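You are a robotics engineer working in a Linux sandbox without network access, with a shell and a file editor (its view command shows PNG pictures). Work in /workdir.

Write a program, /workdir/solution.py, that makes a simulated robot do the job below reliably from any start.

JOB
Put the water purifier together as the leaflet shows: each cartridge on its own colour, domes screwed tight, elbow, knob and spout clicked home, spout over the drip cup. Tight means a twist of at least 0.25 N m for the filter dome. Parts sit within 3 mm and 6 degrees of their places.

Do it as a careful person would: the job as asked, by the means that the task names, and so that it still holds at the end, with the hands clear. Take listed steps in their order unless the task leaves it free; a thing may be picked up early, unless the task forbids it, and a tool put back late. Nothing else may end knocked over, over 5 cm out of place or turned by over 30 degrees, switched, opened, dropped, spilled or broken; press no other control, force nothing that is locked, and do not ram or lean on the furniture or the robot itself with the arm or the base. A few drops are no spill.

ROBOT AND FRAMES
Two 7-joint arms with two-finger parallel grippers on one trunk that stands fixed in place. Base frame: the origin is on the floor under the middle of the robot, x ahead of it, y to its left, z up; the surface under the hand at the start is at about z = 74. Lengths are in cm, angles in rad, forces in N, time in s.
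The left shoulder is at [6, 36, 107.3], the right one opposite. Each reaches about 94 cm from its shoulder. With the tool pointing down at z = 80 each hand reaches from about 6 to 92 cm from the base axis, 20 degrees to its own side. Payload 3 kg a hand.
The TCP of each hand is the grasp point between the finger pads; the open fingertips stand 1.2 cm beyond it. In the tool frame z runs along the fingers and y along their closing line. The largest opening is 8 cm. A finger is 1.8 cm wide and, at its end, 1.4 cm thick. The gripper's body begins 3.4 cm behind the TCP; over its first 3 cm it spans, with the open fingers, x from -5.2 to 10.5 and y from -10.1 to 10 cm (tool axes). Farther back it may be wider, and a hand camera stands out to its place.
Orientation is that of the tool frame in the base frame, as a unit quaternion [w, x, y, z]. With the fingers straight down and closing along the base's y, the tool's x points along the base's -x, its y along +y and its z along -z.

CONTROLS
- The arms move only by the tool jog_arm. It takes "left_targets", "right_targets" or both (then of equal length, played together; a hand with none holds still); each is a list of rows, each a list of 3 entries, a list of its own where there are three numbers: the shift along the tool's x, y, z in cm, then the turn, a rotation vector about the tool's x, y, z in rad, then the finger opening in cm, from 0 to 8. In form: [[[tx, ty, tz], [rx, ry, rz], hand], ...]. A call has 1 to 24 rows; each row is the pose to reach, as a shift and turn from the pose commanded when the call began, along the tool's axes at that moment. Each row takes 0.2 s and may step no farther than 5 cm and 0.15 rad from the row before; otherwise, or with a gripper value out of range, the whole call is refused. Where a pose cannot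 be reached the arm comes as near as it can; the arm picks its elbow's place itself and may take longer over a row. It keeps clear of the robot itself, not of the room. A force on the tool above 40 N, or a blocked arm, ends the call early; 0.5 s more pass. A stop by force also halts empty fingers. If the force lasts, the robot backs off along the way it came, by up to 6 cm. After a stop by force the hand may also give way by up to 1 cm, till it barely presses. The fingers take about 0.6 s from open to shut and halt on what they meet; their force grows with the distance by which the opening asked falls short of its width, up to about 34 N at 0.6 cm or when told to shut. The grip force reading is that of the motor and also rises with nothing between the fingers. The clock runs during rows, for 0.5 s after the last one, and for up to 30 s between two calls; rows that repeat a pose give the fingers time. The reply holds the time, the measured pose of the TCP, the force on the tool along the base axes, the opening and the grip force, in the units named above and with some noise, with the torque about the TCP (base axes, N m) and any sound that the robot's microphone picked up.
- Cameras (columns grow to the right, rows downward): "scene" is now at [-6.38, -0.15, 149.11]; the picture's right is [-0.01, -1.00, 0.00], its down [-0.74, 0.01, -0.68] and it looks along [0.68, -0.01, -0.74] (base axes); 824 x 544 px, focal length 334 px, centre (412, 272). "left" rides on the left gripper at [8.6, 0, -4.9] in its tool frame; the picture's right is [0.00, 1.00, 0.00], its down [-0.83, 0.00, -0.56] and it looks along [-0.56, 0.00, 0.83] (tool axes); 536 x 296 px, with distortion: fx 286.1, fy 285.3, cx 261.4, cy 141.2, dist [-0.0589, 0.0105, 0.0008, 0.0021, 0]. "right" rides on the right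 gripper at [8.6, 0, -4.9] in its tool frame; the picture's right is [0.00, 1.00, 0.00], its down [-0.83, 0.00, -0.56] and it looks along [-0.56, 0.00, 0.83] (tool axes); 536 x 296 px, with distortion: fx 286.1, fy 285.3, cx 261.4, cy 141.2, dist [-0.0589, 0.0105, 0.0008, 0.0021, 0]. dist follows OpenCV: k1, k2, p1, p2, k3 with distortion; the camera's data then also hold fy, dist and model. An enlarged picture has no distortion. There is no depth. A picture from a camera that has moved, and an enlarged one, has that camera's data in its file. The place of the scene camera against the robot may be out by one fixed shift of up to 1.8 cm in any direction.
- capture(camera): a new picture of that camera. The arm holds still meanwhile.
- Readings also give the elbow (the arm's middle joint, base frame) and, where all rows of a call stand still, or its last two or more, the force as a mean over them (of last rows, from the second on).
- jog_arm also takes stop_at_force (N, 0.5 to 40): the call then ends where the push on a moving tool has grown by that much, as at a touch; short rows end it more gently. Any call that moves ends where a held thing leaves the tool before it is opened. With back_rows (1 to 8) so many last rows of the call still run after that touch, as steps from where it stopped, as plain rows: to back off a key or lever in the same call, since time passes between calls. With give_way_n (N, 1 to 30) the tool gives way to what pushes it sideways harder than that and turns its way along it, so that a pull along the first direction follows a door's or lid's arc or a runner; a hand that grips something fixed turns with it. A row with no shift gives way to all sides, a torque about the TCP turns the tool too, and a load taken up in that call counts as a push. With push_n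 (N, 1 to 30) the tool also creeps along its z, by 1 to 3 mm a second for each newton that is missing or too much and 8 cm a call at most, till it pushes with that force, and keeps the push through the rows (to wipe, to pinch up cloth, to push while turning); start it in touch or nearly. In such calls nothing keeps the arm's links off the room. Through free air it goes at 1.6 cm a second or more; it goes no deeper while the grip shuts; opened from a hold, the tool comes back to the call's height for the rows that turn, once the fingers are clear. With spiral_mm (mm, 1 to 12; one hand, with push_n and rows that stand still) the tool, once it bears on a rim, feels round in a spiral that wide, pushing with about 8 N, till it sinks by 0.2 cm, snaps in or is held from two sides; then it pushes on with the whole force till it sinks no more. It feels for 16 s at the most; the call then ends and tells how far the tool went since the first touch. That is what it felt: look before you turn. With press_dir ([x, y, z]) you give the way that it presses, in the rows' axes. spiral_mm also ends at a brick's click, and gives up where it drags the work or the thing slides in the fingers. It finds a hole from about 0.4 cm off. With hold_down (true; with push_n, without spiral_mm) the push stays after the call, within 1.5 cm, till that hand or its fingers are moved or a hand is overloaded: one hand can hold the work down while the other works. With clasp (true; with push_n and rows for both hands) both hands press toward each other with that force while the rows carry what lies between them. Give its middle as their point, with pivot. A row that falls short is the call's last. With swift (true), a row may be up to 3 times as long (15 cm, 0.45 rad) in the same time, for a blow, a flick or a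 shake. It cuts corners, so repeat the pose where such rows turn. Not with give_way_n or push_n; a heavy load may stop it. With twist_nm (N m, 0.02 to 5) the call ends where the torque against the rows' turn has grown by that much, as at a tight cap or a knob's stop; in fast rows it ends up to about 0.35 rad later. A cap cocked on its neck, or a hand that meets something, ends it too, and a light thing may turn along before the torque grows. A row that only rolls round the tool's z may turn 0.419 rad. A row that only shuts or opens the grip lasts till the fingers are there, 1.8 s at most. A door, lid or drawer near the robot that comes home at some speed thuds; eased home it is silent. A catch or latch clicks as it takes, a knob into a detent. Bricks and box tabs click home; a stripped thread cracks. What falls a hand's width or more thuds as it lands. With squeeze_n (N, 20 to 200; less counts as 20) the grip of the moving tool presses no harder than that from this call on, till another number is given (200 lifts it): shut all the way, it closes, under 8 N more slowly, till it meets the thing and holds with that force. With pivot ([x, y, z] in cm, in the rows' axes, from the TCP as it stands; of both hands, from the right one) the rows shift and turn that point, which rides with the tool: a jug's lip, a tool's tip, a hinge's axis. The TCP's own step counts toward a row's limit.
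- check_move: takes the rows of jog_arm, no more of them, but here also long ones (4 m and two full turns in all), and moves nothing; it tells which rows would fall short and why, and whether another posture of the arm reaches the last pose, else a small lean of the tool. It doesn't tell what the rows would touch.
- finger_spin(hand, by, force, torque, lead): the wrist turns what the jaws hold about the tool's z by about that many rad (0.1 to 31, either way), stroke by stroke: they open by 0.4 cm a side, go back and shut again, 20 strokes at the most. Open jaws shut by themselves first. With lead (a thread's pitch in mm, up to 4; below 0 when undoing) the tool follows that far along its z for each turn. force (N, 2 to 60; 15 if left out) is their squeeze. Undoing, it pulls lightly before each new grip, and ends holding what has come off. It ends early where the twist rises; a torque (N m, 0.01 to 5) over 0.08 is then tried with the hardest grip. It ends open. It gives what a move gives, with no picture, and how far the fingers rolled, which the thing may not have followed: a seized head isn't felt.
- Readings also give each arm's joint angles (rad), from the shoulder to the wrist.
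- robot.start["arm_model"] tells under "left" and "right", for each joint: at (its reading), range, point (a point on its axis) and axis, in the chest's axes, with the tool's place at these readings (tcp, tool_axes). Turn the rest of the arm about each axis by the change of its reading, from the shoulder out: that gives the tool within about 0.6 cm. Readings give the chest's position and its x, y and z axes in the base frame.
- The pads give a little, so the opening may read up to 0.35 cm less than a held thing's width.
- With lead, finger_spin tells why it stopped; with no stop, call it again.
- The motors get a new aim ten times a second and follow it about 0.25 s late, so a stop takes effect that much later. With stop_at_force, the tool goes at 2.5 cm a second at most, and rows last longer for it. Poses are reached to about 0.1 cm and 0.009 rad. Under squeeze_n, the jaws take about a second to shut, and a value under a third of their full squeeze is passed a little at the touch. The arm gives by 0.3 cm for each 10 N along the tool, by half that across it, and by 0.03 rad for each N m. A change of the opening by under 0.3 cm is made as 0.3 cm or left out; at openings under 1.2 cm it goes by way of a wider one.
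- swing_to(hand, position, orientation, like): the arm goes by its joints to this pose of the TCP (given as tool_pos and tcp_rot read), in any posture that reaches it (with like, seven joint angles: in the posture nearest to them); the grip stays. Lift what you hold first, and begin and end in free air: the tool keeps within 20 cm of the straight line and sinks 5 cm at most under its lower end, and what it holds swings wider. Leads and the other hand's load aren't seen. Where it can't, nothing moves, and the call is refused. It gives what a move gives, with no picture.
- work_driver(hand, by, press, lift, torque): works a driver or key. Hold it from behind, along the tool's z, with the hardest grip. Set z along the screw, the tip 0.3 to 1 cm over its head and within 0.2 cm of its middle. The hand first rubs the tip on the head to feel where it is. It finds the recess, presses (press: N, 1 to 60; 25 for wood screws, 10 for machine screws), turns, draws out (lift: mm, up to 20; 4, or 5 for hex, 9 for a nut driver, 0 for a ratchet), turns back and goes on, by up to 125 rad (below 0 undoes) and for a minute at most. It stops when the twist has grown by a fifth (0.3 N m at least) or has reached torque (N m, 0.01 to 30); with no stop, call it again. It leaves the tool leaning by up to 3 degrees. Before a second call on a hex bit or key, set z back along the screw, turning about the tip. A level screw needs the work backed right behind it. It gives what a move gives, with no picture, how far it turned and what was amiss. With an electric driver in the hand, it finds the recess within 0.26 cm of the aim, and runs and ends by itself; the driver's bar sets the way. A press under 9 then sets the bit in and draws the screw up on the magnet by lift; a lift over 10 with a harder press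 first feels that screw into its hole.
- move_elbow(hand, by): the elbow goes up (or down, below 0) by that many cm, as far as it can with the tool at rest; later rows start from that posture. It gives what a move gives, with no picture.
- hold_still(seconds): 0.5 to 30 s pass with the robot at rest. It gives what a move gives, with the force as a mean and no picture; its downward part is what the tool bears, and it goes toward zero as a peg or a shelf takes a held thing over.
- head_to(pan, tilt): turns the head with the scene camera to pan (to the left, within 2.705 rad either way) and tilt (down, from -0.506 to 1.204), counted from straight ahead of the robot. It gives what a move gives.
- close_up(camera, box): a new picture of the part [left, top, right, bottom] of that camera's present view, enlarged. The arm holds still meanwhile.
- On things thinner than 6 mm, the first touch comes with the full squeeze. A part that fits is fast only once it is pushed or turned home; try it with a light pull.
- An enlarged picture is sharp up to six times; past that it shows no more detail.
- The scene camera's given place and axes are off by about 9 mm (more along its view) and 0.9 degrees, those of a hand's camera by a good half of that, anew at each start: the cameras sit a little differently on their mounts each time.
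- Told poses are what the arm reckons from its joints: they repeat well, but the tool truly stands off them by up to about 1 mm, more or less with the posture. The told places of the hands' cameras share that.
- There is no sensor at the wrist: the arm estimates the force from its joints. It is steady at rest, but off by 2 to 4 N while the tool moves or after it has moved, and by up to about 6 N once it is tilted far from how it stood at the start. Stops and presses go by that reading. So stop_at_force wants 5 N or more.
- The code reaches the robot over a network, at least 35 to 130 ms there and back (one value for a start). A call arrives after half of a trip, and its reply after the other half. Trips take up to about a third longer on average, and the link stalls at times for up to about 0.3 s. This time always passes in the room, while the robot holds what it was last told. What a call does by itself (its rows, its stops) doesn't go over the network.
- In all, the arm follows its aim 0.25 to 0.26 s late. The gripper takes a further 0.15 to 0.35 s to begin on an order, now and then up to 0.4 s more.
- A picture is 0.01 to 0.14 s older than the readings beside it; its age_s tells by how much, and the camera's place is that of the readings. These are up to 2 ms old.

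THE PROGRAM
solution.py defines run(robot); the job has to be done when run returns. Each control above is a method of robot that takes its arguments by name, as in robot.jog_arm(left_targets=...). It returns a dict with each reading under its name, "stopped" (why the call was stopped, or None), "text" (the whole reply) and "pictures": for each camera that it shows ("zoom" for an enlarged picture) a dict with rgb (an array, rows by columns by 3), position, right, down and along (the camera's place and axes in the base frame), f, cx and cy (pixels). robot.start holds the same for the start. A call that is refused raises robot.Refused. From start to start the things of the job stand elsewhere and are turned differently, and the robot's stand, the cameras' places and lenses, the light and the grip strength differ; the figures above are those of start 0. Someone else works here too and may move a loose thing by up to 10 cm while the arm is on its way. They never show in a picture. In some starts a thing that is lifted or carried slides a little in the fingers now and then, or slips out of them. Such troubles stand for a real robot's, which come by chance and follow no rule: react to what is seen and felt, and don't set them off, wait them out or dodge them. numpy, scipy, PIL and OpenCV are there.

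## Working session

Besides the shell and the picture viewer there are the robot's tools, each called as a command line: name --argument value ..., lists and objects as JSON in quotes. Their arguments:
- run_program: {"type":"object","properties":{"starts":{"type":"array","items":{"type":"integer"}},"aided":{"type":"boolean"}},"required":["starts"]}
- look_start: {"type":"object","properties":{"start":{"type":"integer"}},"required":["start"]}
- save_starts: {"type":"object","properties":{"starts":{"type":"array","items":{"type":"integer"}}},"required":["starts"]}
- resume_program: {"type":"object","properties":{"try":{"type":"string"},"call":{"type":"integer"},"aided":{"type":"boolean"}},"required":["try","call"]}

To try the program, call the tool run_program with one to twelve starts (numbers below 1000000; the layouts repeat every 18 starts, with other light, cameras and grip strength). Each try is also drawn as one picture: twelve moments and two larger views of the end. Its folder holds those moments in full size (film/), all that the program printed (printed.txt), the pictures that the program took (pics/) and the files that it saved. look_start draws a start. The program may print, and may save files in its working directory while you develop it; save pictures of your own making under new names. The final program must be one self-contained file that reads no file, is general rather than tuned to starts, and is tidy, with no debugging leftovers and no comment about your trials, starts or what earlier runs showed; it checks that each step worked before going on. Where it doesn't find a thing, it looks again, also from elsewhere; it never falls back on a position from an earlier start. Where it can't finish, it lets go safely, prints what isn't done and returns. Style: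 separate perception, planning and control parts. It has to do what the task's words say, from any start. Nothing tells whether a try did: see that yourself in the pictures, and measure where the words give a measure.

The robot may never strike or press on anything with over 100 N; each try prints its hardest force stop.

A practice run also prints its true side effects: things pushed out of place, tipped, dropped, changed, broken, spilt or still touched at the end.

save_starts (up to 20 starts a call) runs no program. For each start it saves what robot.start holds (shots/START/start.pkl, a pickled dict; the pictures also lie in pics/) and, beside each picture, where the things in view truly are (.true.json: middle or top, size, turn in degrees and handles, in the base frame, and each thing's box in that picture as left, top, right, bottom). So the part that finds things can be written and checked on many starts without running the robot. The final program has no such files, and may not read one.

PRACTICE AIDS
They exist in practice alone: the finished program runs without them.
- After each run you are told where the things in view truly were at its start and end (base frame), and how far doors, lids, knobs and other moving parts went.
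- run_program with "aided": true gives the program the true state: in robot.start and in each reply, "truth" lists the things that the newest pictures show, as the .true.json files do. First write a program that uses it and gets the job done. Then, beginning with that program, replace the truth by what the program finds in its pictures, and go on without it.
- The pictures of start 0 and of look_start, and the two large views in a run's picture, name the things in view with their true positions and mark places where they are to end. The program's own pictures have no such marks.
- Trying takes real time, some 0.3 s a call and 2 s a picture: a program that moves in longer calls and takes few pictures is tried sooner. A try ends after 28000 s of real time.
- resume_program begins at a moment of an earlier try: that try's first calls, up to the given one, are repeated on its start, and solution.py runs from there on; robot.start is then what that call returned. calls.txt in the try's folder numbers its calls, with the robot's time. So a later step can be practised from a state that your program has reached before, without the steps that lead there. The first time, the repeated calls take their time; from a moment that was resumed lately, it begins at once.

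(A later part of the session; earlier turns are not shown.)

```bash
cd /workdir; cat src/k_skills.py src/l_job.py src/z_dev.py build.py exp/p1.py exp/p2.py exp/ed.py exp/dev.py
```

```text
# ======================================================================================
# Control: picking, placing and fastening
# ======================================================================================

HOVER = 1.0                # height over a seat at which a part is lined up with it
FIRM_PUSHES = (26.0, 33.0)       # N
TIGHT = 0.4                # N m; a dome counts as tight from 0.25 on


class Skills:
    """What one hand does with one part. Each skill checks its result, and raises a Setback if that is wrong."""

    def __init__(self, rig, world, planner, sight):
        self.rig, self.world, self.planner, self.sight = rig, world, planner, sight
        self.last_visit = None

    # ---- Coming and going ----

    def approach(self, visit, thing, height):
        """Takes the hand through the air, and down till it is that high over a visit."""
        rig, planner, hand = self.rig, self.planner, visit.hand
        self.last_visit, way = visit, planner.way_down(hand, visit)
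        entry = rig.arms[hand].follow(paced(way[::-1], 3.0), visit.posture)[0][-1]
        rig.travel(planner, hand, entry, lambda posture: planner.can_follow(hand, way, posture, thing))
        if not planner.can_follow(hand, way, rig.posture(hand), thing):
            raise Setback(f"the {hand} arm cannot come down from where it is")
        if not rig.loads[hand]:
            rig.openings[hand] = visit.grip.opening
            self.sight.confirm(hand, thing)
        rig.move(hand, [*way[:2], raised(way[2], height)], CAREFUL)

    def withdraw(self, hand, back=0.0):
        """Backs the hand off along its fingers, and raises it over the parts."""
        rig = self.rig
        start = backed(rig.aims[hand], back)
        above, entry = self.planner.aloft(start, self.planner.swept_balls(hand))
        rig.move(hand, [start, raised(start, min(1.5, above[2, 3] - start[2, 3]))], 0.6)
        rig.move(hand, [above, entry], 2.5)

    # ---- Picking ----

    def grasp(self, visit, thing):
        rig, hand, grip = self.rig, visit.hand, visit.grip
        self.approach(visit, thing, 3.0)
        self.sight.confirm(hand, thing)
        rig.lead(hand, [backed(visit.tool, grip.back), visit.tool], 0.4, stop_at_force=TOUCH)
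        if rig.miss(hand, visit.tool) > 0.3:
            raise Setback(f"the fingers met something on their way to the {thing.kind.name}")
        rig.set_fingers(hand, 0.0, squeeze_n=thing.kind.squeeze)
        if not rig.holds(hand, grip):
            raise Setback(f"the fingers missed the {thing.kind.name}")
        rig.loads[hand] = Load(thing, grip, inverse(grip.frame))

    def pick(self, visit, thing):
        self.grasp(visit, thing)
        self.withdraw(visit.hand)
        self.sight.measure_load(visit.hand)
        self.sight.watch(visit.hand)

    # ---- Placing ----

    def line_up(self, hand, place, seat, height):
        """Brings the load exactly over a place on its seat; returns the tool's pose that puts it there."""
        rig = self.rig
        self.sight.measure_load(hand)
        if seat:
            self.sight.measure_seat(hand, seat, (seat.pose @ place)[:3, 3])
        load, target = rig.loads[hand], seat.pose @ place if seat else place
        if load.thing.kind.shape.fold > 1:
            target = unspun(target, rig.tool(hand) @ load.frame)
        tool = target @ inverse(load.frame)
        rig.trim(hand, raised(tool, height))
        return tool

    def lower(self, visit, berth):
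        """Lowers the load till it touches its berth, and makes sure that it has gone in."""
        rig, hand, seat = self.rig, visit.hand, berth.seat
        thing, entry = rig.loads[hand].thing, min(berth.depth, 1.6)
        place = inverse(seat.pose) @ visit.part if seat else visit.part
        self.approach(visit, thing, berth.depth + HOVER + 0.5)
        tool = self.line_up(hand, place, seat, berth.depth + HOVER)
        if berth.depth > entry:
            if rig.feel(hand, raised(tool, HOVER), stride=0.4) > 0.3:
                raise Setback(f"the {thing.kind.name} does not pass over what is under it")
            tool = self.line_up(hand, place, seat, HOVER)
        for _ in range(3):
            rig.feel(hand, raised(tool, -0.1))
            say('left %.2f' % rig.height_over(hand, tool), (rig.tool(hand) - tool)[:2, 3].round(2))  # DEV
            if rig.height_over(hand, tool) < max(0.3, entry - 0.3):
                return tool
            rig.move(hand, [raised(tool, entry + HOVER)], 0.6)
            tool = self.line_up(hand, place, seat, entry + HOVER)
        raise Setback(f"the {thing.kind.name} does not go in")

    def let_go(self, hand, tool, berth):
        """Leaves the load, which has been brought to its berth by that pose of the tool."""
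        rig = self.rig
        thing, grip, frame = rig.loads[hand]
        rig.loads[hand], thing.pose = None, berth.rest @ inverse(berth.release) @ tool @ frame
        rig.set_fingers(hand, grip.opening)
        self.withdraw(hand, grip.back)

    def put_down(self, hand):
        """Leaves the load on a free part of the table."""
        thing = self.rig.loads[hand].thing
        for berths in (self.planner.berths(thing, False), self.planner.berths(thing, True), self.planner.makeshifts(hand)):
            visit, berth = self.planner.placing(hand, berths) if berths else (None, None)
            if visit:
                return self.let_go(hand, self.lower(visit, berth), berth)
        raise Setback(f"there is no place for the {thing.kind.name}")

    # ---- Fastening; each tells whether the load is home ----

    def settle(self, hand, tool):
        return self.rig.height_over(hand, tool) < 0.25

    def push(self, hand, tool):
        for force, gap in zip(FIRM_PUSHES, (0.08, 0.2)):
            if self.rig.height_over(hand, tool) > gap:
                self.rig.press(hand, tool, force)
        return self.settle(hand, tool)

    def click(self, hand, tool):
        for force in FIRM_PUSHES:
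            if "snap" not in self.rig.heard:
                self.rig.press(hand, tool, force)
        return "snap" in self.rig.heard

    def screw(self, hand, tool):
        for _ in range(4):
            self.rig.call("finger_spin", hand=hand, by=24.0, force=20.0, torque=TIGHT, lead=THREAD_LEAD_MM)
            if "torque asked for" in self.rig.readings["text"]:
                return self.settle(hand, raised(tool, -DOME_SINK))
        return False

    # ---- After a setback ----

    def recover(self):
        """Gets both hands up in the air, and empty."""
        rig = self.rig
        if self.last_visit:
            self.planner.failed.append(self.last_visit.tool)
            self.last_visit = None
        for hand, load in rig.loads.items():
            if load and not rig.holds(hand, load.grip):
                self.world.things.remove(load.thing)
                rig.loads[hand] = None
            if not rig.loads[hand] and rig.openings[hand] < 1:
                rig.set_fingers(hand, min(rig.width(hand) + 1.3, 8.0))
            if hand == rig.busy_hand:
                self.withdraw(hand)
            if rig.loads[hand]:
                self.put_down(hand)
# ======================================================================================
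# The job: the leaflet's steps, one after the other
# ======================================================================================

# A step: the part's pose on the base when it is let go, how far it sinks after that, how deep it
# reaches into its seat, the skill that takes it home, and the step whose part is its seat, if the base is not.
Step = namedtuple("Step", "kind place sink depth fasten seat", defaults=[None])
PATIENCE = 2               # setbacks that one step may suffer


def leaflet_steps(paint):
    cup = Step(CUP, CUP_RIM, 0, 0.5, Skills.settle)
    return [*(Step(RING, neck, neck[2, 3] - DECK, 0.6, Skills.settle) for neck in NECKS),
            *(Step(CARTRIDGES[paint[index]], neck, 0, 1.6, Skills.push) for index, neck in enumerate(NECKS)),
            *(Step(STOPPER, raised(neck, CARTRIDGE_HEIGHT), 0, 1.0, Skills.push) for neck in NECKS),
            *(Step(DOME, neck, DOME_SINK, CARTRIDGE_HEIGHT + 1.7, Skills.screw) for neck in NECKS),
            Step(KNOB, KNOB_STEM, 0, 1.1, Skills.click),
            Step(ELBOW, ELBOW_SOCKET @ spin(np.pi), 0, 1.2, Skills.click),
            cup, Step(GRID, raised(CUP_RIM, CUP_HEIGHT - GRID_STEP), 0, GRID_STEP, Skills.settle, cup),
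            Step(SPOUT, SPOUT_SOCKET @ spin(np.pi), 0, 1.2, Skills.click)]


class Job:
    def __init__(self, robot):
        self.rig, self.world = Rig(robot), World()
        DEVLOG['world'] = self.world  # DEV
        self.planner = Planner(self.world, self.rig)
        self.sight = Sight(self.rig, self.world, self.planner)
        self.skills = Skills(self.rig, self.world, self.planner, self.sight)
        self.steps = []

    def part_of(self, step):
        return next((part for part in self.world.parts if part.home is step), None)

    def open_steps(self):
        return [step for step in self.steps if not self.part_of(step)]

    def goal_of(self, step):
        base = self.world.the(BASE)
        release = base.pose @ step.place
        return Berth(release, raised(release, -step.sink), self.part_of(step.seat) if step.seat else base, step.depth, 0.0)

    def advance(self, step):
        """Takes one part one move nearer to the step's end."""
        goal = self.goal_of(step)
        loose = [part for part in self.world.all_of(step.kind) if not part.home]
        if not loose:
            raise Setback(f"no {step.kind.name} is in sight")
        thing, (cost, pick, berth) = min(((part, self.planner.transfer(part, goal)) for part in loose), key=lambda pair: pair[1][0])
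        thing.score = 0.0
        self.sight.inspect(thing, pick and pick.hand, pick and pick.posture)
        self.sight.watch(self.rig.busy_hand)
        for part in self.world.parts:
            if part.score < SURE and (part is thing or not self.sight.inspect(part)):
                raise Setback(f"the {part.kind.name} is not where it was")
        cost, pick, berth = self.planner.transfer(thing, goal)
        if not np.isfinite(cost):
            raise RuntimeError(f"no way to take the {thing.kind.name} to its place")
        say('PLAN', thing.kind.name, '%.1f' % cost, pick.hand, 'grip', [g is pick.grip for g in thing.kind.grips].index(True), 'goal' if berth is goal else berth.rest[:3, 3].round(1))  # DEV
        self.skills.pick(pick, thing)
        visit, berth = self.planner.placing(pick.hand, [berth])
        if visit is None:
            raise Setback(f"the {thing.kind.name} cannot be put down as it is held")
        self.rig.heard = ""
        tool = self.skills.lower(visit, berth)
        if berth is goal and step.fasten(self.skills, pick.hand, tool):
            thing.home = step
        say('home', bool(thing.home), 'left %.2f' % (self.rig.tool(pick.hand) - tool)[2, 3])  # DEV
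        self.skills.let_go(pick.hand, tool, berth)
        if berth is goal:
            if not thing.home:
                raise RuntimeError(f"the {thing.kind.name} is not fast")
            self.sight.confirm(pick.hand, thing)

    def run(self):
        self.sight.survey()
        snapshot(self, 'world.pkl')  # DEV
        self.steps, setbacks, shaken = leaflet_steps(self.world.paint), [], False
        while self.open_steps():
            step = self.open_steps()[0]
            try:
                if shaken:
                    self.skills.recover()
                    self.sight.review()
                    shaken = False
                self.advance(step)
            except Setback as setback:
                print(f"setback: {setback}")
                say('SETBACK', setback)  # DEV
                setbacks, shaken = setbacks + [step], True
                if sum(other is step for other in setbacks) > PATIENCE:
                    break
        self.rig.park(self.planner)


def run(robot):
    Job(robot).run()
# development logging (not part of the final program)
import pickle, time, os, json
DEVLOG = dict(t0=time.time(), pics=[], matches=[], truth=[], calls=0, quiet=False, file=None, n=0)
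def say(*a):
    if DEVLOG['file'] is None: DEVLOG['file'] = open('log.txt' if os.path.basename(os.path.dirname(os.getcwd())) == 'runs' else '/tmp/devlog.txt', 'w')
    print('%4.0f' % (time.time() - DEVLOG['t0']), *a, file=DEVLOG['file'], flush=True)
def in_run(): return os.path.basename(os.path.dirname(os.getcwd())) == 'runs'
def log_call(name, a, r):
    h = a.get('hand') or ('left' if 'left_targets' in a else 'right')
    extra = ' '.join(l for l in r['text'].split('head pan, tilt')[-1].split('\n')[1:] if 'picture' not in l)[:260]
    opts = {k: v for k, v in a.items() if 'targets' not in k and k not in ('hand', 'position', 'orientation', 'like')}
    say('   ', name[:5], h[0], len(a.get(h + '_targets', [])) or '', opts or '', r[h + '_tool_pos'], 'F', r[h + '_ft_force'], 'w', r[h + '_width'], extra)
    if r.get('truth'): DEVLOG['truth'] = r['truth']
def log_picture(p, cam, rig):
    if not in_run(): return
    DEVLOG['n'] += 1; os.makedirs('v', exist_ok=True)
    d = {k: v for k, v in p.items() if k != 'rgb'}
    d.update(jpg=cv2.imencode('.jpg', np.asarray(p['rgb']), [cv2.IMWRITE_JPEG_QUALITY, 96])[1], cam=cam, tool={h: rig.tool(h) for h in HANDS}, q={h: rig.posture(h) for h in HANDS}, width={h: rig.width(h) for h in HANDS},
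             mount=rig.cameras[cam].mount_error, tone=rig.cameras[cam].table_tone, world=dump_world(DEVLOG['world']) if 'world' in DEVLOG else None)
    pickle.dump(d, open('v/%03d.pkl' % DEVLOG['n'], 'wb'))
def dump_world(W):
    return dict(things=[(t.kind.name, t.pose) for t in W.things], homes=[t.home and [s is t.home for s in DEVLOG['job'].steps].index(True) for t in W.things], table=W.table, bounds=W.table_bounds, walls=[tuple(s) for s in W.walls], clutter=[tuple(s) for s in W.clutter])
def log_match(tag, kind, m, views, ref=None):
    c = apply(m.pose, kind.shape.centre); tilt = np.degrees(np.arccos(np.clip(m.pose[2, 2], -1, 1)))
    e = sum(evidence(kind.shape, m.pose[None], v, .1) for v in views); e = ''.join(str(min(9, int(10 * x))) for x in e[0, 0] / (e[1, 0] + 1e-9))
    s = '' if ref is None else 'moved %s' % np.round(offset_of(m.pose, ref, kind.shape.centre) * [1, 1, 1, 57, 57, 57], 2).tolist()
    say('%s #%d %s %.2f sh%.2f sn%.2f e%s %s tilt %.0f' % (tag, DEVLOG['n'], kind.name, m.score, m.share, snugness(kind.shape, m.pose, views), e, np.round(c, 2).tolist(), tilt), s)
    if not in_run() or (tag == 'find' and m.score < .28): return
    for i, v in enumerate(views[-2:]):
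        uv = v.project(apply(m.pose, kind.shape.hull))[0]; c = (np.clip(uv.min(0), 0, [v.width, v.height]) + np.clip(uv.max(0), 0, [v.width, v.height])) / 2
        r = max(20, .65 * np.max(np.clip(uv.max(0), 0, [v.width, v.height]) - np.clip(uv.min(0), 0, [v.width, v.height]))); k = 150 / r
        im = cv2.warpAffine(v.rgb, np.array([[k, 0, 150 - k * c[0]], [0, k, 150 - k * c[1]]]), (300, 300))
        ed = kind.shape.outline(apply(inverse(m.pose), v.eye)); P = apply(m.pose, ed[:, :3]); uv, d = v.project(P)
        for u, ok in zip(uv, v.shows(P)):
            if np.abs(u).max() < 9000: cv2.circle(im, tuple(np.round(((u - c) * k + 150) * 4).astype(int)), 3, (0, 255, 0) if ok else (255, 0, 255), -1, cv2.LINE_AA, 2)
        cv2.putText(im, '%s %d %.2f' % (tag, DEVLOG['n'] - len(views[-2:]) + 1 + i, m.score), (3, 292), 0, .55, (255, 255, 0), 1)
        DEVLOG['calls'] += 1; os.makedirs('m', exist_ok=True); cv2.imwrite('m/%04d_%s_%03d_%s.jpg' % (DEVLOG['calls'], tag.replace(' ', ''), DEVLOG['n'], kind.name.split()[-1]), im[..., ::-1])
def restore(rig, world, run):
    "skips the survey: world and camera calibration from an earlier run of the same start"
    import glob
    kinds = {k.name: k for k in KIT + [BASE, BOARD, BLOCK, LEAFLET]}; folder = glob.glob('/workdir/runs/%s*' % run)[0]
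    d = pickle.load(open(folder + '/world.pkl', 'rb')); world.doubt = 0
    world.things = [Thing(kinds[k], T) for k, T in d['things']]; world.table = d['table']; world.table_bounds = d['bounds']
    world.walls = [Solid(*s) for s in d['walls']]; world.clutter = [Solid(*s) for s in d['clutter']]; world.paint = {0: 'white', 1: 'black', 2: 'orange'}
    for t, h in zip(world.things, d['homes']): t.home = h
    if 'cams' in d:
        for c, (m, t) in d['cams'].items(): rig.cameras[c].mount_error, rig.cameras[c].table_tone = m, t
        return
    for f in sorted(glob.glob(folder + '/v/*.pkl')):
        p = pickle.load(open(f, 'rb')); rig.cameras[p['cam']].mount_error, rig.cameras[p['cam']].table_tone = p['mount'], p['tone']
def snapshot(job, name):
    d = dump_world(job.world); d['cams'] = {c: (k.mount_error, k.table_tone) for c, k in job.rig.cameras.items()}
    pickle.dump(d, open(name, 'wb'))
def run(robot):
    job = Job(robot); DEVLOG['job'] = job
    try:
        job.run()
    except Exception as e:
        import traceback; say(traceback.format_exc()); print('EXC', repr(e))
    snapshot(job, 'end.pkl')
    import resource; print('%.0f s %d MB' % (time.time() - DEVLOG['t0'], resource.getrusage(resource.RUSAGE_SELF).ru_maxrss / 1024), 'pics', DEVLOG['n'], 'open', len(job.open_steps()))
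"python3 build.py [final | exp/main.py]"
import glob,sys
final=sys.argv[1:]==['final']
parts=[]
for f in sorted(glob.glob('/workdir/src/*.py')):
    if final and f.endswith('z_dev.py'): continue
    s=open(f).read()
    if final: s=''.join(l for l in s.splitlines(True) if not l.rstrip().endswith('# DEV'))
    parts.append(s.strip('\n'))
if sys.argv[1:] and not final: parts.append(open(sys.argv[1]).read())
open('/workdir/solution.py','w').write('\n\n\n'.join(parts)+'\n')
"offline planner test on the surveyed worlds"
from data import *
KINDS={k.name:k for k in KIT+[BASE,BOARD,BLOCK,LEAFLET]}
class State:
    def __init__(s): s.arms=ARMS; s.loads={h:None for h in HANDS}; s.busy_hand='right'; s.q={h:PARKED.copy() for h in HANDS}
    def posture(s,h): return s.q[h]
def world_of(n):
    d=pickle.load(open(f'/workdir/exp/world{n}.pkl','rb')); W=World(); W.doubt=0
    W.things=[Thing(KINDS[k],T) for k,T in d['things']]; W.table=d['table']; W.table_bounds=d['bounds']; W.walls=[Solid(*s) for s in d['walls']]; W.clutter=[Solid(*s) for s in d['clutter']]
    return W
STEPS=[(RING,n,-1.8) for n in NECKS]+[(k,n,0) for k,n in zip(CARTRIDGES.values(),NECKS)]+[(STOPPER,n@pose((0,0,8.5)),0) for n in NECKS]+[(DOME,n,-1.3) for n in NECKS]+[(KNOB,KNOB_STEM,0),(ELBOW,ELBOW_SOCKET@spin(np.pi),0),(CUP,CUP_RIM,0),(GRID,CUP_RIM@pose((0,0,1.2)),0),(SPOUT,SPOUT_SOCKET@spin(np.pi),0)]
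def lean(T): return int(np.degrees(np.arccos(np.clip(-T[2,2],-1,1))))
def test(n,only=None):
    W=world_of(n); S=State(); P=Planner(W,S); B=W.the(BASE).pose; out=[]; t0=time.time()
    for kind,home,sink in STEPS:
        goal=Berth(B@home,B@home@pose((0,0,sink)),None,1,0); loose=[t for t in W.all_of(kind) if t.home is None]
        if not loose: out.append(kind.name[-6:]+':none'); continue
        t=loose[0]; s=kind.name[-6:]+':'
        if not only or kind.name in only:
            if len(loose)>1:
                pl=[P.transfer(x,goal,1) for x in loose]; t=loose[int(np.argmin([p[0] for p in pl]))]
            for k in range(5):
                c,pick,b=P.transfer(t,goal)
                if pick is None or not np.isfinite(c): s+='FAIL(picks %d ends %d at %s tilt %d)'%(len(P.visits(t,t.pose[None],kind.grips)[0]),len(P.visits(t,goal.release[None],[g for g in kind.grips if g.final])[0]),t.centre.round(),180-lean(t.pose)); break
                if k==0: s+='%.0f'%c
                s+='%s%d%s'%(pick.hand[0],lean(pick.tool),'' if b is goal else 'H' if b.seat else 'T'); S.q[pick.hand]=pick.posture; S.busy_hand=pick.hand
                if b is goal: break
                t.pose=b.rest
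        t.pose=goal.rest; t.home=home
        if s[-1]!=':' and (only or 'FAIL' in s or 'T' in s or 'H' in s or c>6): out.append(s)
    print(n,'%.0fs'%(time.time()-t0),' '.join(out),flush=True)
def load_world(d):
    W=World(); W.doubt=0
    W.things=[Thing(KINDS[k],T) for k,T in d['things']]; W.table=d['table']; W.table_bounds=d['bounds']; W.walls=[Solid(*s) for s in d['walls']]; W.clutter=[Solid(*s) for s in d['clutter']]
    for t,h in zip(W.things,d.get('homes',[])): t.home=h
    return W
def load_view(run,n):
    d=pickle.load(open(glob.glob(f'/workdir/runs/{run}*/v/{n:03d}.pkl')[0],'rb')); d['rgb']=cv2.imdecode(d['jpg'],1); cam=Camera(); cam.mount_error=d['mount']; cam.table_tone=d['tone']
    S=State(); S.q=d['q']; W=load_world(d['world']); return View(d,cam,body_of(d,d['cam'])),W,S,d
if __name__=='__main__':
    for n in eval(sys.argv[1]): test(n,sys.argv[2].split(',') if len(sys.argv)>2 else None)
"why no pick"
from p1 import *
def why(P,t,parts,tools):
    s=''
    for h in HANDS:
        arm=P.arms[h]; q,ok=arm.postures_for(tools)
        for a,b in list(zip(*np.nonzero(ok)))[:3]:
            lift=P.world.ceiling(t)+HEADROOM-74; way,r=arm.follow(raised(tools[b],np.array([0,.33,.67,1])*lift),q[a,b])
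            g=gaps(arm.ball_centres(way[0]),arm.balls[:,3],P.world.obstacles(t))
            s+=' %s[r%d gap%.1f(b%d) fr%.2f j%.1f]'%(h[0],r,P.arm_gap(h,way[::3],P.world.obstacles(t)).min(),g.argmin(),arm.freedom(way).min(),effort(way[1:],way[:-1]).max())
    return s
def diag(P,t,frame=None,grips=None):
    W=P.world; k=t.kind; frame=t.pose if frame is None else frame
    for i,g in enumerate(grips or k.grips):
        parts=frame@k.symmetries; tools=parts@g.frame; b=gripper_balls(g.opening); ok=-tools[:,2,2]>np.cos(STEEPEST)
        if not ok.any(): continue
        parts,tools=parts[ok],tools[ok]; z=apply(tools,b[:,:3])[...,2]-b[:,3]-74; ff,fh=z[:,:FINGERS].min(1)+k.slack,z[:,FINGERS:].min(1)
        ways=np.concatenate([tools[None],raised(backed(tools,[g.back]*len(tools)),np.array([[.6],[2],[4.5],[8]]))]); c=apply(ways,b[:,:3])
        gp=gaps(c,b[:,3],W.solids(t)+W.clutter).min(0); wg=gaps(c,b[:,3],W.walls).min((0,2))-.3; og=gaps(apply(inverse(parts)@ways,b[:,:3]),b[:,3],k.shape.solids).min((0,2))
        M=np.array([ff-.05,fh-.5,gp[:,:FINGERS].min(1)+k.slack-.1,gp[:,FINGERS:].min(1)-.5,wg-.5,og-.1+9*(k is RING)]); j=M.min(0).argmax(); s=''
        good=M.min(0)>0
        if good.any(): s=' arm '+str([round(float(P.arm_costs(h,t,parts[good],tools[good],[g]*good.sum())[1].min()),1) for h in HANDS])+why(P,t,parts[good],tools[good])
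        if M[:,j].min()>-.7: print('  g%d lean%d'%(i,lean(tools[j])),' '.join('%s %.1f'%(n,v) for n,v in zip(['floorF','floorH','fing','hand','wall','own'],M[:,j]) if v<0),s,end=' |')
    print()
if __name__=='__main__':
  for a in sys.argv[1:]:
    n,name=a.split(':'); W=world_of(int(n)); P=Planner(W,State())
    for t in W.things:
        if name in t.kind.name and not P.visits(t,t.pose[None],t.kind.grips)[0]: print(n,t.kind.name,t.centre.round(1),'wall %.1f'%distances(W.walls[0],t.centre)); diag(P,t)
def sub(f,a,b,n=1):
    f='/workdir/src/'+f if '/' not in f else f
    s=open(f).read(); assert s.count(a)>=1,(f,a); open(f,'w').write(s.replace(a,b) if n==0 else s.replace(a,b,n))
def between(f,a,b,new):
    f='/workdir/src/'+f if '/' not in f else f
    s=open(f).read(); i=s.index(a); j=s.index(b,i) if b else len(s); open(f,'w').write(s[:i]+new+s[j:])
"""loads src/*.py into one namespace"""
import glob,pickle,os,sys,time
for _f in sorted(glob.glob('/workdir/src/*.py')):
    exec(compile(open(_f).read(),_f,'exec'),globals())
np.set_printoptions(precision=3,suppress=True,linewidth=170)
sys.path.insert(0,'/workdir/exp')
from sheet import sheet
def rundir(n): return sorted(glob.glob(f'/workdir/runs/{int(n):03d}_*'))[-1]
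def pics_of(n): return pickle.load(open(rundir(n)+'/pics.pkl','rb'))
```

```bash
cd /workdir; cat src/d_view.py src/e_fit.py; cat exp/data.py exp/map.py exp/ms.py exp/lg.sh
```

```text
# ======================================================================================
# Perception: pictures
# ======================================================================================

DEPTH_STEP = 4          # pixels to a cell of a view's depth map
DECK_TONE = (0.72, -0.58, 0.13)
EDGE_WAYS = 8           # directions that edges are sorted into


def tones_of(rgb):
    """Brightness, warmth and greenness of colours; light and exposure only shift them."""
    red, green, blue = np.moveaxis(np.log(np.asarray(rgb, np.float32) + 6), -1, 0)
    return np.stack([(red + green + blue) / 3, red - blue, green - 0.7 * red - 0.3 * blue], -1)


class Camera:
    """What has been learnt about one camera: how it sits on its mount and how it tints the table."""

    def __init__(self, shift=0.5, tilt=0.01):
        self.mount_error, self.mount_spread = np.eye(4), np.repeat([shift, tilt], 3)
        self.table_tone = None


class View:
    """One picture, with its camera's pose and the robot's body as it stood then."""

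    def __init__(self, picture, camera, body=()):
        self.camera = camera
        self.rgb = np.asarray(picture["rgb"])
        self.height, self.width = self.rgb.shape[:2]
        self.f, self.middle = picture["f"], np.array([picture["cx"], picture["cy"]]) - 0.5
        axes = np.column_stack([picture["right"], picture["down"], picture["along"]])
        self.told = pose(picture["position"], turn(turn_vector(axes)))
        smooth = cv2.GaussianBlur(self.rgb.astype(np.float32), (0, 0), 0.9)
        self.contrast = np.log(smooth + 0.25 * smooth.mean() + 4)
        self.tones = tones_of(smooth)
        self.depth = np.full((self.height // DEPTH_STEP + 1, self.width // DEPTH_STEP + 1), np.inf, np.float32)
        self.edge_maps, self.layers = {}, {}
        self.table_tone = self.gauged_tone()
        self.body_depth = self.depth.copy()
        self.body_depth, self.layers = self.cover(body).depth.copy(), {}

    def gauged_tone(self):
        """The tone that the table has at this picture's exposure."""
        tones, known = self.tones[::6, ::6].reshape(-1, 3), self.camera.table_tone
        if known is None:
            return None
        for offset, least in (((0, 0, 0), 0.03), (DECK_TONE, 0.05)):
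            alike = np.all(np.abs(tones - known - offset)[:, 1:] < (0.16, 0.03), 1)
            if alike.mean() > least:
                return np.float32([np.median(tones[alike, 0]) - offset[0], *known[1:]])
        return np.float32([tones[:, 0].mean() - 0.2, *known[1:]])

    def learn_table_tone(self, points):
        """Takes the commonest tone at the points for the table's."""
        tones, seen = self.tones_at(points)
        tones = tones[seen][spread_over(600, seen.sum())]
        alike = np.all(np.abs(tones[:, None] - tones) < (0.4, 0.12, 0.025), -1)
        self.table_tone = self.camera.table_tone = np.median(tones[alike[alike.sum(1).argmax()]], 0)

    @property
    def frame(self):
        return self.told @ self.camera.mount_error

    @property
    def eye(self):
        return self.frame[:3, 3]

    def scale_at(self, point):
        """Pixels to the centimetre."""
        return self.f / max(apply(inverse(self.frame), point)[2], 1.0)

    def project(self, points):
        """Pixels and depths of points."""
        local = apply(inverse(self.frame), points)
        depth = np.maximum(local[..., 2], 1e-3)
        return local[..., :2] / depth[..., None] * self.f + self.middle, depth

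    def cells(self, pixels, depth, slack=0.7):
        """Rows and columns of pixels, and whether a point at that depth shows there."""
        column, row = (np.clip(pixels[..., i] + 0.5, 0, top - 1).astype(np.int32)
                       for i, top in enumerate((self.width, self.height)))
        inside = (column > 1) & (column < self.width - 2) & (row > 1) & (row < self.height - 2) & (depth > 1)
        return row, column, inside & (depth < self.depth[row // DEPTH_STEP, column // DEPTH_STEP] + slack)

    def shows(self, points):
        return self.cells(*self.project(points))[2]

    def tones_at(self, points):
        """The tones where the points lie in the picture, and which of the points show."""
        row, column, seen = self.cells(*self.project(points))
        return self.tones[row, column], seen

    def edges(self):
        """For each pixel how clear an edge runs through it (0 to 255), and twice the angle across it."""
        stretch, shear = np.zeros((2, self.height, self.width), np.float32)
        for channel in cv2.split(self.contrast):
            across, down = (cv2.Sobel(channel, cv2.CV_32F, *order, scale=1 / 8) for order in ((1, 0), (0, 1)))
            stretch += across * across - down * down
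            shear += 2 * across * down
        strength = np.sqrt(np.hypot(stretch, shear))
        crest = strength >= 0.8 * cv2.dilate(strength, np.ones((3, 3), np.uint8))
        return (ramp(strength, 0.02, 0.07) * crest * 255).astype(np.uint8), np.arctan2(shear, stretch)

    def edge_map(self, reach):
        """For each direction and pixel, how clear an edge runs that way within so many pixels."""
        reach = int(np.clip(2 ** np.round(np.log2(max(reach, 1))), 1, 16))
        if reach not in self.edge_maps:
            clear, angle = self.edges
            disc = cv2.getStructuringElement(cv2.MORPH_ELLIPSE, (2 * (reach // 2) + 1,) * 2)
            maps = []
            for way in np.float32(np.arange(EDGE_WAYS) * 2 * np.pi / EDGE_WAYS):
                along = (clear * ramp(-np.cos(angle - way), 0.45, 0.85)).astype(np.uint8)
                near = cv2.dilate(along, disc)
                maps.append(cv2.addWeighted(cv2.blur(near, (reach // 2 * 2 + 1,) * 2), 0.7,
                                            cv2.blur(cv2.dilate(near, disc, iterations=2), (3, 3)), 0.3, 0))
            self.edge_maps[reach] = np.stack(maps)
        return self.edge_maps[reach]

    def layer(self, solid):
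        """The window of the depth map that a solid covers, and its depths there."""
        local = inverse(solid.frame) @ self.frame
        key = np.round(np.r_[local[:3].ravel(), solid.half], 3).tobytes()
        if key not in self.layers:
            axes = 2 if solid.half[2] else 3
            half = solid.half + solid.radius * (np.arange(3) < axes)
            pixels, depth = self.project(apply(solid.frame, half * np.array(list(itertools.product((-1, 1), repeat=3)))))
            limit = self.depth.shape[::-1]
            low, high = (np.clip(ends, 0, limit).astype(int)
                         for ends in (pixels.min(0) / DEPTH_STEP - 1, pixels.max(0) / DEPTH_STEP + 2))
            high = high if depth.max() > 0.01 else low
            u, v = np.meshgrid(*((np.arange(low[i], high[i]) * DEPTH_STEP + 1.5 - self.middle[i]) / self.f for i in (0, 1)))
            eye, rays = local[:3, 3], np.stack([u, v, np.ones_like(u)], -1) @ local[:3, :3].T + 1e-9
            first, second = (-half - eye) / rays, (half - eye) / rays
            enter, leave = np.minimum(first, second).max(-1), np.maximum(first, second).min(-1)
            if solid.radius:
                a, b = np.sum(rays[..., :axes] ** 2, -1), rays[..., :axes] @ eye[:axes]
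                root = np.sqrt(np.maximum(b * b - a * (eye[:axes] @ eye[:axes] - solid.radius ** 2), 0))
                enter, leave = np.maximum(enter, (-b - root) / a), np.minimum(leave, (-b + root) / a)
            self.layers[key] = (np.s_[low[1]:high[1], low[0]:high[0]],
                                np.where((enter < leave) & (enter > 0), enter, np.inf).astype(np.float32))
        return self.layers[key]

    def cover(self, solids=(), claimed=()):
        """From now on the robot and the solids hide what lies behind them, and claimed solids all that overlaps them."""
        self.depth[:] = self.body_depth
        for solid in solids:
            window, depths = self.layer(solid)
            np.minimum(self.depth[window], depths, out=self.depth[window])
        for solid in claimed:
            window, depths = self.layer(solid)
            self.depth[window][np.isfinite(depths)] = 0
        return self


def stitched(whole, tiles):
    """Enlarged pictures of one view joined into one, each brought to the exposure of the whole."""
    zoom = tiles[0]["f"] / whole["f"]
    corners = np.array([[-tile["cx"], -tile["cy"]] for tile in tiles])
    origin = corners.min(0)
    width, height = (corners.max(0) - origin).astype(int) + tiles[0]["rgb"].shape[1::-1]

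    def warped(picture, scale, border):
        shift = -origin - scale * np.array([picture["cx"], picture["cy"]]) + (scale - 1) / 2
        matrix = np.column_stack([np.eye(2) * scale, shift])
        return cv2.warpAffine(np.asarray(picture["rgb"]), matrix, (width, height), borderMode=border)

    joined = warped(whole, zoom, cv2.BORDER_REPLICATE)
    reference = joined.copy()
    for tile, corner in zip(tiles, corners):
        left, top = np.ceil(corner - origin).astype(int) + 2
        window = np.s_[top:top + tile["rgb"].shape[0] - 5, left:left + tile["rgb"].shape[1] - 5]
        part = warped(tile, tile["f"] / tiles[0]["f"], cv2.BORDER_REPLICATE)[window]
        gain = np.median((reference[window][::5, ::5].sum(-1) + 1.0) / (part[::5, ::5].sum(-1) + 1.0))
        joined[window] = cv2.convertScaleAbs(part, alpha=gain)
    return dict(tiles[0], rgb=joined, cx=-origin[0], cy=-origin[1])
# ======================================================================================
# Perception: matching shapes to pictures
# ======================================================================================

# Lowest and highest brightness, warmth and greenness of each colour, counted from the table's.
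TONE_RANGES = {
    "white": ((0.25, -0.6, 0.06), (3.0, -0.1, 0.2)),
    "black": ((-5.0, -0.7, 0.04), (-0.42, 0.15, 0.2)),
    "slate": ((-5.0, -0.7, 0.04), (0.3, 0.15, 0.2)),
    "orange": ((-2.0, 0.5, -0.22), (1.0, 3.0, 0.04)),
    "blue": ((-2.0, -4.0, 0.08), (0.7, -0.9, 1.0)),
    "red": ((-2.0, 0.3, -1.0), (0.7, 2.0, -0.26)),
    "deck": ((0.3, -0.8, 0.08), (1.2, -0.48, 0.2)),
    "wood": ((-0.1, 0.0, 0.055), (0.7, 0.6, 0.13)),
    "metal": ((-2.0, -0.6, 0.08), (2.0, 0.3, 0.3)),
    "glass": ((-0.6, -0.65, 0.06), (0.5, -0.15, 0.25)),
    "felt": ((-0.2, -0.35, 0.06), (0.6, 0.05, 0.15)),
    "table": ((-0.9, -0.2, -0.05), (0.35, 0.3, 0.025)),
}
TONE_LOW, TONE_HIGH = (np.array([TONE_RANGES[colour][end] for colour in COLOURS], np.float32) for end in (0, 1))
SHEEN = np.float32([{"metal": 0.7, "glass": 0.5, "white": 0.2}.get(colour, 0) for colour in COLOURS])   # takes any tone
TONE_SLACK = np.array([0.25, 0.12, 0.035], np.float32)

GROUPS = np.r_[np.arange(0, EDGE_COUNT + 1, 16), EDGE_COUNT + SKIN_COUNT, EDGE_COUNT + SKIN_COUNT + HALO_COUNT]

Match = namedtuple("Match", "pose score share")       # share: how much of the shape was in sight
Sightings = namedtuple("Sightings", "view points planes weights")
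RANDOM = np.random.default_rng(0)


def likeness(view, tones, colours):
    """How well tones from the view fit colours (given by their numbers), from 0 to 1."""
    tones = tones - view.table_tone
    outside = np.maximum(TONE_LOW[colours] - tones, tones - TONE_HIGH[colours]) / TONE_SLACK
    return np.clip(1 - np.maximum(np.maximum(outside[..., 0], outside[..., 1]), outside[..., 2]), 0, 1)


def evidence(shape, poses, view, tolerance):
    """For each pose the support by each sector of the edges, by skin and by halo, and the share of each that is in sight."""
    template, poses = shape.as_seen(poses, view.eye)
    local = (inverse(view.frame) @ poses).astype(np.float32)
    points = local[:, :3, :3] @ template.points + local[:, :3, 3:]
    tangents = local[:, :3, :3] @ template.tangents
    depth = np.maximum(points[:, 2], 1e-3)
    flat = points[:, :2] / depth[:, None]
    row, column, seen = view.cells(np.moveaxis(flat, 1, 2) * np.float32(view.f) + view.middle.astype(np.float32), depth)
    run = tangents[:, :2] - flat[:, :, :EDGE_COUNT] * tangents[:, 2:]
    way = np.round(np.arctan2(run[:, 1], run[:, 0]) * (EDGE_WAYS / np.pi)).astype(np.int32) % EDGE_WAYS
    edges = view.edge_map(np.hypot(tolerance, shape.blur) * view.f / np.median(local[:, 2, 3].clip(5)))
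    support = np.empty(seen.shape, np.float32)
    support[:, :EDGE_COUNT] = edges[way, row[:, :EDGE_COUNT], column[:, :EDGE_COUNT]] / np.float32(255)
    support[:, EDGE_COUNT:] = likeness(view, view.tones[row[:, EDGE_COUNT:], column[:, EDGE_COUNT:]], template.colours)
    support[:, EDGE_COUNT:] = np.maximum(np.abs(support[:, EDGE_COUNT:] - (np.arange(SKIN_COUNT + HALO_COUNT) >= SKIN_COUNT)),
                                         SHEEN[template.colours])
    return np.stack([np.add.reduceat(values, GROUPS[:-1], 1, np.float32) / np.diff(GROUPS) for values in (support * seen, seen)])


def scores(shape, poses, views, tolerance):
    """How well each pose fits the views (0 to 1), and how much of the shape the best view has in sight."""
    total, share = np.zeros((2, len(poses), len(GROUPS) - 1)), np.zeros(len(poses))
    for view, start in itertools.product(views, range(0, len(poses), 2000)):
        some = np.s_[start:start + 2000]
        found = evidence(shape, poses[some], view, tolerance)
        total[:, some] += found
        share[some] = np.maximum(share[some], found[1, :, :-2].mean(1))
    doubt = 0.08 * len(views) + 0.3 * (1 - share[:, None])
    *sectors, skin, halo = ((total[0] + doubt * (0.3, 0.3, 0.3, 0.3, 0.3, 0.4, 0.7)) / (total[1] + doubt)).T
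    edges = np.exp(np.mean(np.log(np.add(sectors, 0.03)), 0)) - 0.03
    return edges * (0.15 + 0.85 * skin) * (0.6 + 0.4 * halo), share


def distinct(shape, poses, values, count, apart):
    """The best poses that differ from each other by that much at some point of the shape."""
    probes = shape.centre + shape.size * np.array([EZ, -EZ] + ([] if shape.fold > 1 else [EX]))
    order = np.argsort(-values)
    marks, chosen = apply(poses[order], probes), []
    while len(order) and len(chosen) < count:
        chosen.append(order[0])
        keep = norm(marks - marks[0]).max(1) > apart
        order, marks = order[keep], marks[keep]
    return poses[chosen]


def climb(shape, poses, views, spread, tolerances, crowd=100):
    """Improves each pose by sampling round it; the spread gives shifts and turns along the base's axes."""
    spread = np.asarray(spread, float)
    centres = apply(poses, shape.centre)[:, None]
    mean, sigma = np.zeros((len(poses), 1, 6)), np.tile(spread, (len(poses), 1, 1))
    rows, best = np.arange(len(poses))[:, None], np.zeros((len(poses), 1, 6))
    for tolerance in tolerances:
        steps = np.concatenate([best, mean, mean + sigma * RANDOM.normal(size=(len(poses), crowd, 6))], 1)
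        tried = nudged(poses[:, None], steps, centres)
        values = scores(shape, tried.reshape(-1, 4, 4), views, tolerance)[0]
        values = values.reshape(steps.shape[:2]) * (1 - 0.004 * np.sum((steps / (spread + 1e-9)) ** 2, -1))
        order = np.argsort(-values, 1)
        elite = steps[rows, order[:, :crowd // 10]]
        best, mean = elite[:, :1], elite.mean(1, keepdims=True)
        sigma = 0.75 * elite.std(1, keepdims=True) + 0.2 * sigma
    return tried[rows[:, 0], order[:, 0]]


def sightings(shape, frame, view, reach):
    """Finds the shape's edges in the view, within reach of where the pose puts them."""
    edges = shape.outline(apply(inverse(frame), view.eye))
    edges = edges[(edges[:, 6] > 0) & view.shows(apply(frame, edges[:, :3]))]
    if len(edges) < 6:
        return Sightings(view, np.zeros((0, 3)), np.zeros((0, 3)), np.zeros(0))
    pixels, depth = view.project(apply(frame, edges[:, :3]))
    along = unit(view.project(apply(frame, edges[:, :3] + 0.01 * edges[:, 3:6]))[0] - pixels)
    across, scale = along[:, ::-1] * (1, -1), view.f / np.median(depth)
    span = max(2.0, reach * scale)
    offsets, profile = np.arange(-span - 1, span + 1.01, 0.5), 0
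    for shift in (-2, -1, 0, 1, 2):
        grid = (pixels[:, None] + offsets[:, None] * across[:, None] + shift * along[:, None]).astype(np.float32)
        profile += cv2.remap(view.contrast, grid[..., 0], grid[..., 1], cv2.INTER_LINEAR, None, cv2.BORDER_REPLICATE)
    slope = norm(profile[:, 2:] - profile[:, :-2]) / 5
    before, crest, after = slope[:, :-2], slope[:, 1:-1], slope[:, 2:]
    merit = np.sqrt(crest) * np.exp(-(offsets[2:-2] / span) ** 2) * ((crest >= after) & (crest > before))
    pick = np.arange(len(edges)), merit.argmax(1)
    fine = 0.25 * (before - after)[pick] / np.minimum((before - 2 * crest + after)[pick], -1e-9)
    found = pixels + (offsets[2:-2][pick[1]] + np.clip(fine, -0.5, 0.5))[:, None] * across
    planes = unit(np.cross(np.column_stack([(found - view.middle) / view.f, np.ones(len(found))]),
                           np.column_stack([along, np.zeros(len(found))])))
    weights = ramp(crest[pick], 0.012, 0.05) * (merit[pick] > 0)
    return Sightings(view, edges[:, :3], planes, weights / (0.02 + 0.6 / scale) ** 2 * min(1, 50 / len(edges)))


def misses(frame, seen):
    """By how many cm the shape's edges miss the edges that were seen."""
    return np.sum(apply(inverse(seen.view.frame) @ frame, seen.points) * seen.planes, -1)


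def offset_of(frame, reference, centre):
    """The shift of the centre and the turn that lead from the reference to the pose."""
    return np.r_[apply(frame, centre) - apply(reference, centre), turn_vector(frame[:3, :3] @ reference[:3, :3].T)]


def adjust(shape, frame, all_seen, prior, spread, tolerance, camera=None):
    """The pose that best explains the sightings; with a camera, its mount's error is found as well."""
    stiffness = 1 / np.maximum(np.r_[spread, camera.mount_spread if camera else np.zeros(6)], 1e-5) ** 2
    for softness in (3, 2, 1, 1):
        centre = apply(frame, shape.centre)
        drift = offset_of(camera.mount_error, np.eye(4), np.zeros(3)) if camera else np.zeros(6)
        normal, pull = np.diag(stiffness), -stiffness * np.r_[offset_of(frame, prior, shape.centre), drift]
        for seen in all_seen:
            points, planes = apply(frame, seen.points), seen.planes @ seen.view.frame[:3, :3].T
            told_points, told_planes = (vectors @ seen.view.told[:3, :3] for vectors in (points - seen.view.eye, planes))
            mine = seen.view.camera is camera
            rows = np.hstack([planes, np.cross(points - centre, planes),
                              -told_planes * mine, -np.cross(told_points, told_planes) * mine])
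            miss = misses(frame, seen)
            weights = seen.weights / (1 + (miss / (softness * max(tolerance, 0.7 / seen.view.scale_at(centre)))) ** 2) ** 2
            normal, pull = normal + rows.T @ (rows * weights[:, None]), pull - rows.T @ (weights * miss)
        step = np.linalg.solve(normal, pull)
        frame = nudged(frame, step[:6], centre)
        if camera:
            camera.mount_error = nudged(camera.mount_error, step[6:])
    return frame


def refine(shape, frame, views, spread, prior=None, reaches=(0.25, 0.15, 0.08, 0.06), camera=None):
    """Fits the pose finely to the edges in the views; it may stray from the prior by about the spread."""
    prior = frame if prior is None else prior
    for reach in reaches:
        all_seen = [sightings(shape, frame, view, reach) for view in views]
        frame = adjust(shape, frame, all_seen, prior, spread, reach / 3, camera)
    return frame


def snugness(shape, frame, views):
    """The share of the shape's edges that lie right on an edge in the views."""
    hits = []
    for view in views:
        seen = sightings(shape, frame, view, 0.25)
        tolerance = max(0.05 + shape.blur / 4, 0.8 / view.scale_at(frame[:3, 3]))
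        hits += list((np.abs(misses(frame, seen)) < tolerance) & (seen.weights > 0))
    return np.mean(hits or [0])


def judged(shape, frame, views, tolerance=0.1):
    score, share = scores(shape, frame[None], views, tolerance)
    return Match(frame, float(score[0]), float(share[0]))


def best_fit(shape, guesses, views, spread, count=4):
    """The best match that grows from the best few of the guesses, which may be off by the spread."""
    coarse = max(1.2 * spread[0], 0.15)
    values = scores(shape, guesses, views, coarse)[0]
    tolerances = np.geomspace(coarse, 0.12, 5 if coarse < 0.6 else 7)
    starts = climb(shape, distinct(shape, guesses, values, count, 0.6 + 0.1 * shape.size), views, spread, tolerances)
    values = scores(shape, starts, views, 0.12)[0]
    fits = [refine(shape, start, views, 1.5 * np.asarray(spread)) for start in starts[values >= 0.8 * values.max()]]
    return max((judged(shape, frame, views) for frame in fits), key=lambda match: match.score)
from dev import *
def dataset(n):
    "layout n (0..17): scene picture, tiles, hand pictures, truth list"
    d=glob.glob(f'/workdir/runs/01[34]_start{n+18}')[0]; P=pickle.load(open(d+'/pics.pkl','rb')); T={}
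    import json
    al=[t for p in P for t in (p['truth'] or [])]
    for c in ['scene','left','right']: al+=json.load(open(f'/workdir/shots/{n}/pics/000_{c}.true.json'))['things']
    for t in al:
        if not any(k[0]==t['name'] and norm(np.subtract(k[1],t['centre']))<1.5 for k in T): T[(t['name'],tuple(t['centre']))]=t
    return P[0],[p for p in P if p['tag']=='tile'],{p['cam']:p for p in P if p['tag']=='hand'},list(T.values())
def shrink(p,k):
    m=cv2.resize(p['rgb'],None,fx=k,fy=k,interpolation=cv2.INTER_AREA); return dict(p,rgb=m,f=p['f']*k,cx=p['cx']*k,cy=p['cy']*k)
def draw(view,items,k=1,box=None,col=(0,255,0)):
    m=np.clip(view.rgb.astype(float)*200/np.percentile(view.rgb,98),0,255).astype(np.uint8); o=np.zeros(2)
    if box is not None:
        x0,y0,x1,y1=[int(max(0,b)) for b in box]; m=m[y0:y1,x0:x1]; o=np.array([x0,y0])
    m=cv2.resize(m,None,fx=k,fy=k,interpolation=cv2.INTER_CUBIC)
    for sh,T in items:
        e=sh.outline(apply(inverse(T),view.eye)); uv,d=view.project(apply(T,e[:,:3]))
        for u in uv[(d>1)&(np.abs(uv)<9000).all(1)]: cv2.circle(m,tuple(np.round(((u-o+.5)*k-.5)*4).astype(int)),3,col,-1,cv2.LINE_AA,2)
    return m
_S=pickle.load(open('/workdir/shots/0/start.pkl','rb'))
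ARMS={h:Arm(_S['arm_model'][h],pose((0,0,107.3)),EY*(-1 if h=='left' else 1)) for h in HANDS}
def body_of(p,cam):
    out=[]
    for h in HANDS:
        if h==cam: out+=finger_solids(p['tool'][h],p['width'][h])
        elif 'q' in p: out+=ARMS[h].body(p['q'][h],p['width'][h])
    return out
from p1 import *
COL={'dome':(200,200,255),'ring':(90,90,90),'cartridge':(255,160,0),'stopper':(0,80,255),'knob':(255,0,0),'elbow':(0,255,255),'cup':(255,0,255),'grid':(0,255,0),'spout':(255,255,0),'base':(130,130,130),'board':(150,110,60),'block':(150,110,60),'leaflet':(255,255,255)}
def mapof(W,k=4.4,extra=()):
    im=np.zeros((int(100*k),int(135*k),3),np.uint8)
    px=lambda P:np.stack([(55-P[:,1])*k,(112-P[:,0])*k],1).astype(np.int32)
    def poly(s,c,fill=True):
        h=cv2.convexHull(px(hull_points(s) if s.half[2] else s.frame[:3,3]+s.radius*apply(spin(np.arange(12)*.52),EX)))
        cv2.fillConvexPoly(im,h,c) if fill else cv2.polylines(im,[h],True,c)
    for s in W.walls: poly(s,(60,60,0))
    for s in W.clutter: poly(s,(90,0,0))
    cv2.polylines(im,[px(apply(W.table,np.array([(W.table_bounds[i,0],W.table_bounds[j,1],0) for i,j in((0,0),(0,1),(1,1),(1,0))])))],True,(80,160,80))
    for t in sorted(W.things,key=lambda t:t.kind in KIT):
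        for s in t.solids: poly(s,COL[t.kind.name.split()[-1]],t.kind is not LEAFLET)
        if t.kind is DOME: cv2.circle(im,tuple(px(apply(t.pose,np.array([[0,0,11.]])))[0]),4,(255,0,0),-1)
        if t.kind is BASE:
            for p in px(apply(t.pose,np.array([n[:3,3] for n in NECKS]))): cv2.circle(im,tuple(p),int(2.7*k),(255,255,255))
    for s in extra: poly(s,(255,255,255),False)
    for y in(36,-36): cv2.circle(im,tuple(px(np.array([[14.,y,0]]))[0]),5,(255,255,255))
    return im
if __name__=='__main__':
    ns=eval(sys.argv[1]); sheet([mapof(world_of(n)) for n in ns],'/workdir/pics/s.png',3,594,440,tags=list(ns))
"contact sheet of a run's match pictures: ms.py rundir regex [last n]"
import sys,glob,re,cv2,numpy as np
from sheet import sheet
fs=[f for d in sys.argv[1].split(',') for f in sorted(glob.glob(f'/workdir/runs/{d}*/m/*.jpg')) if re.search(sys.argv[2],f.split('/')[-1])]
fs=fs[-int(sys.argv[3]):] if len(sys.argv)>3 else fs[:24]
sheet([cv2.imread(f)[...,::-1].copy() for f in fs],'/workdir/pics/s.png',min(6,len(fs)),300,300); print(len(fs))
#!/bin/bash
# lg.sh run_start pattern n : log from the first line matching the pattern
awk "/$2/{f=1} f" /workdir/runs/$1*/log.txt | sed 's/hardest press of base, trunk or arm so far: [0-9]* N//; s/stops so far: [0-9]*//; s/jog_a //; s/stop_at_force/saf/; s/  */ /g; s/, /,/g' | cut -c1-${4:-170} | head -${3:-40}
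```

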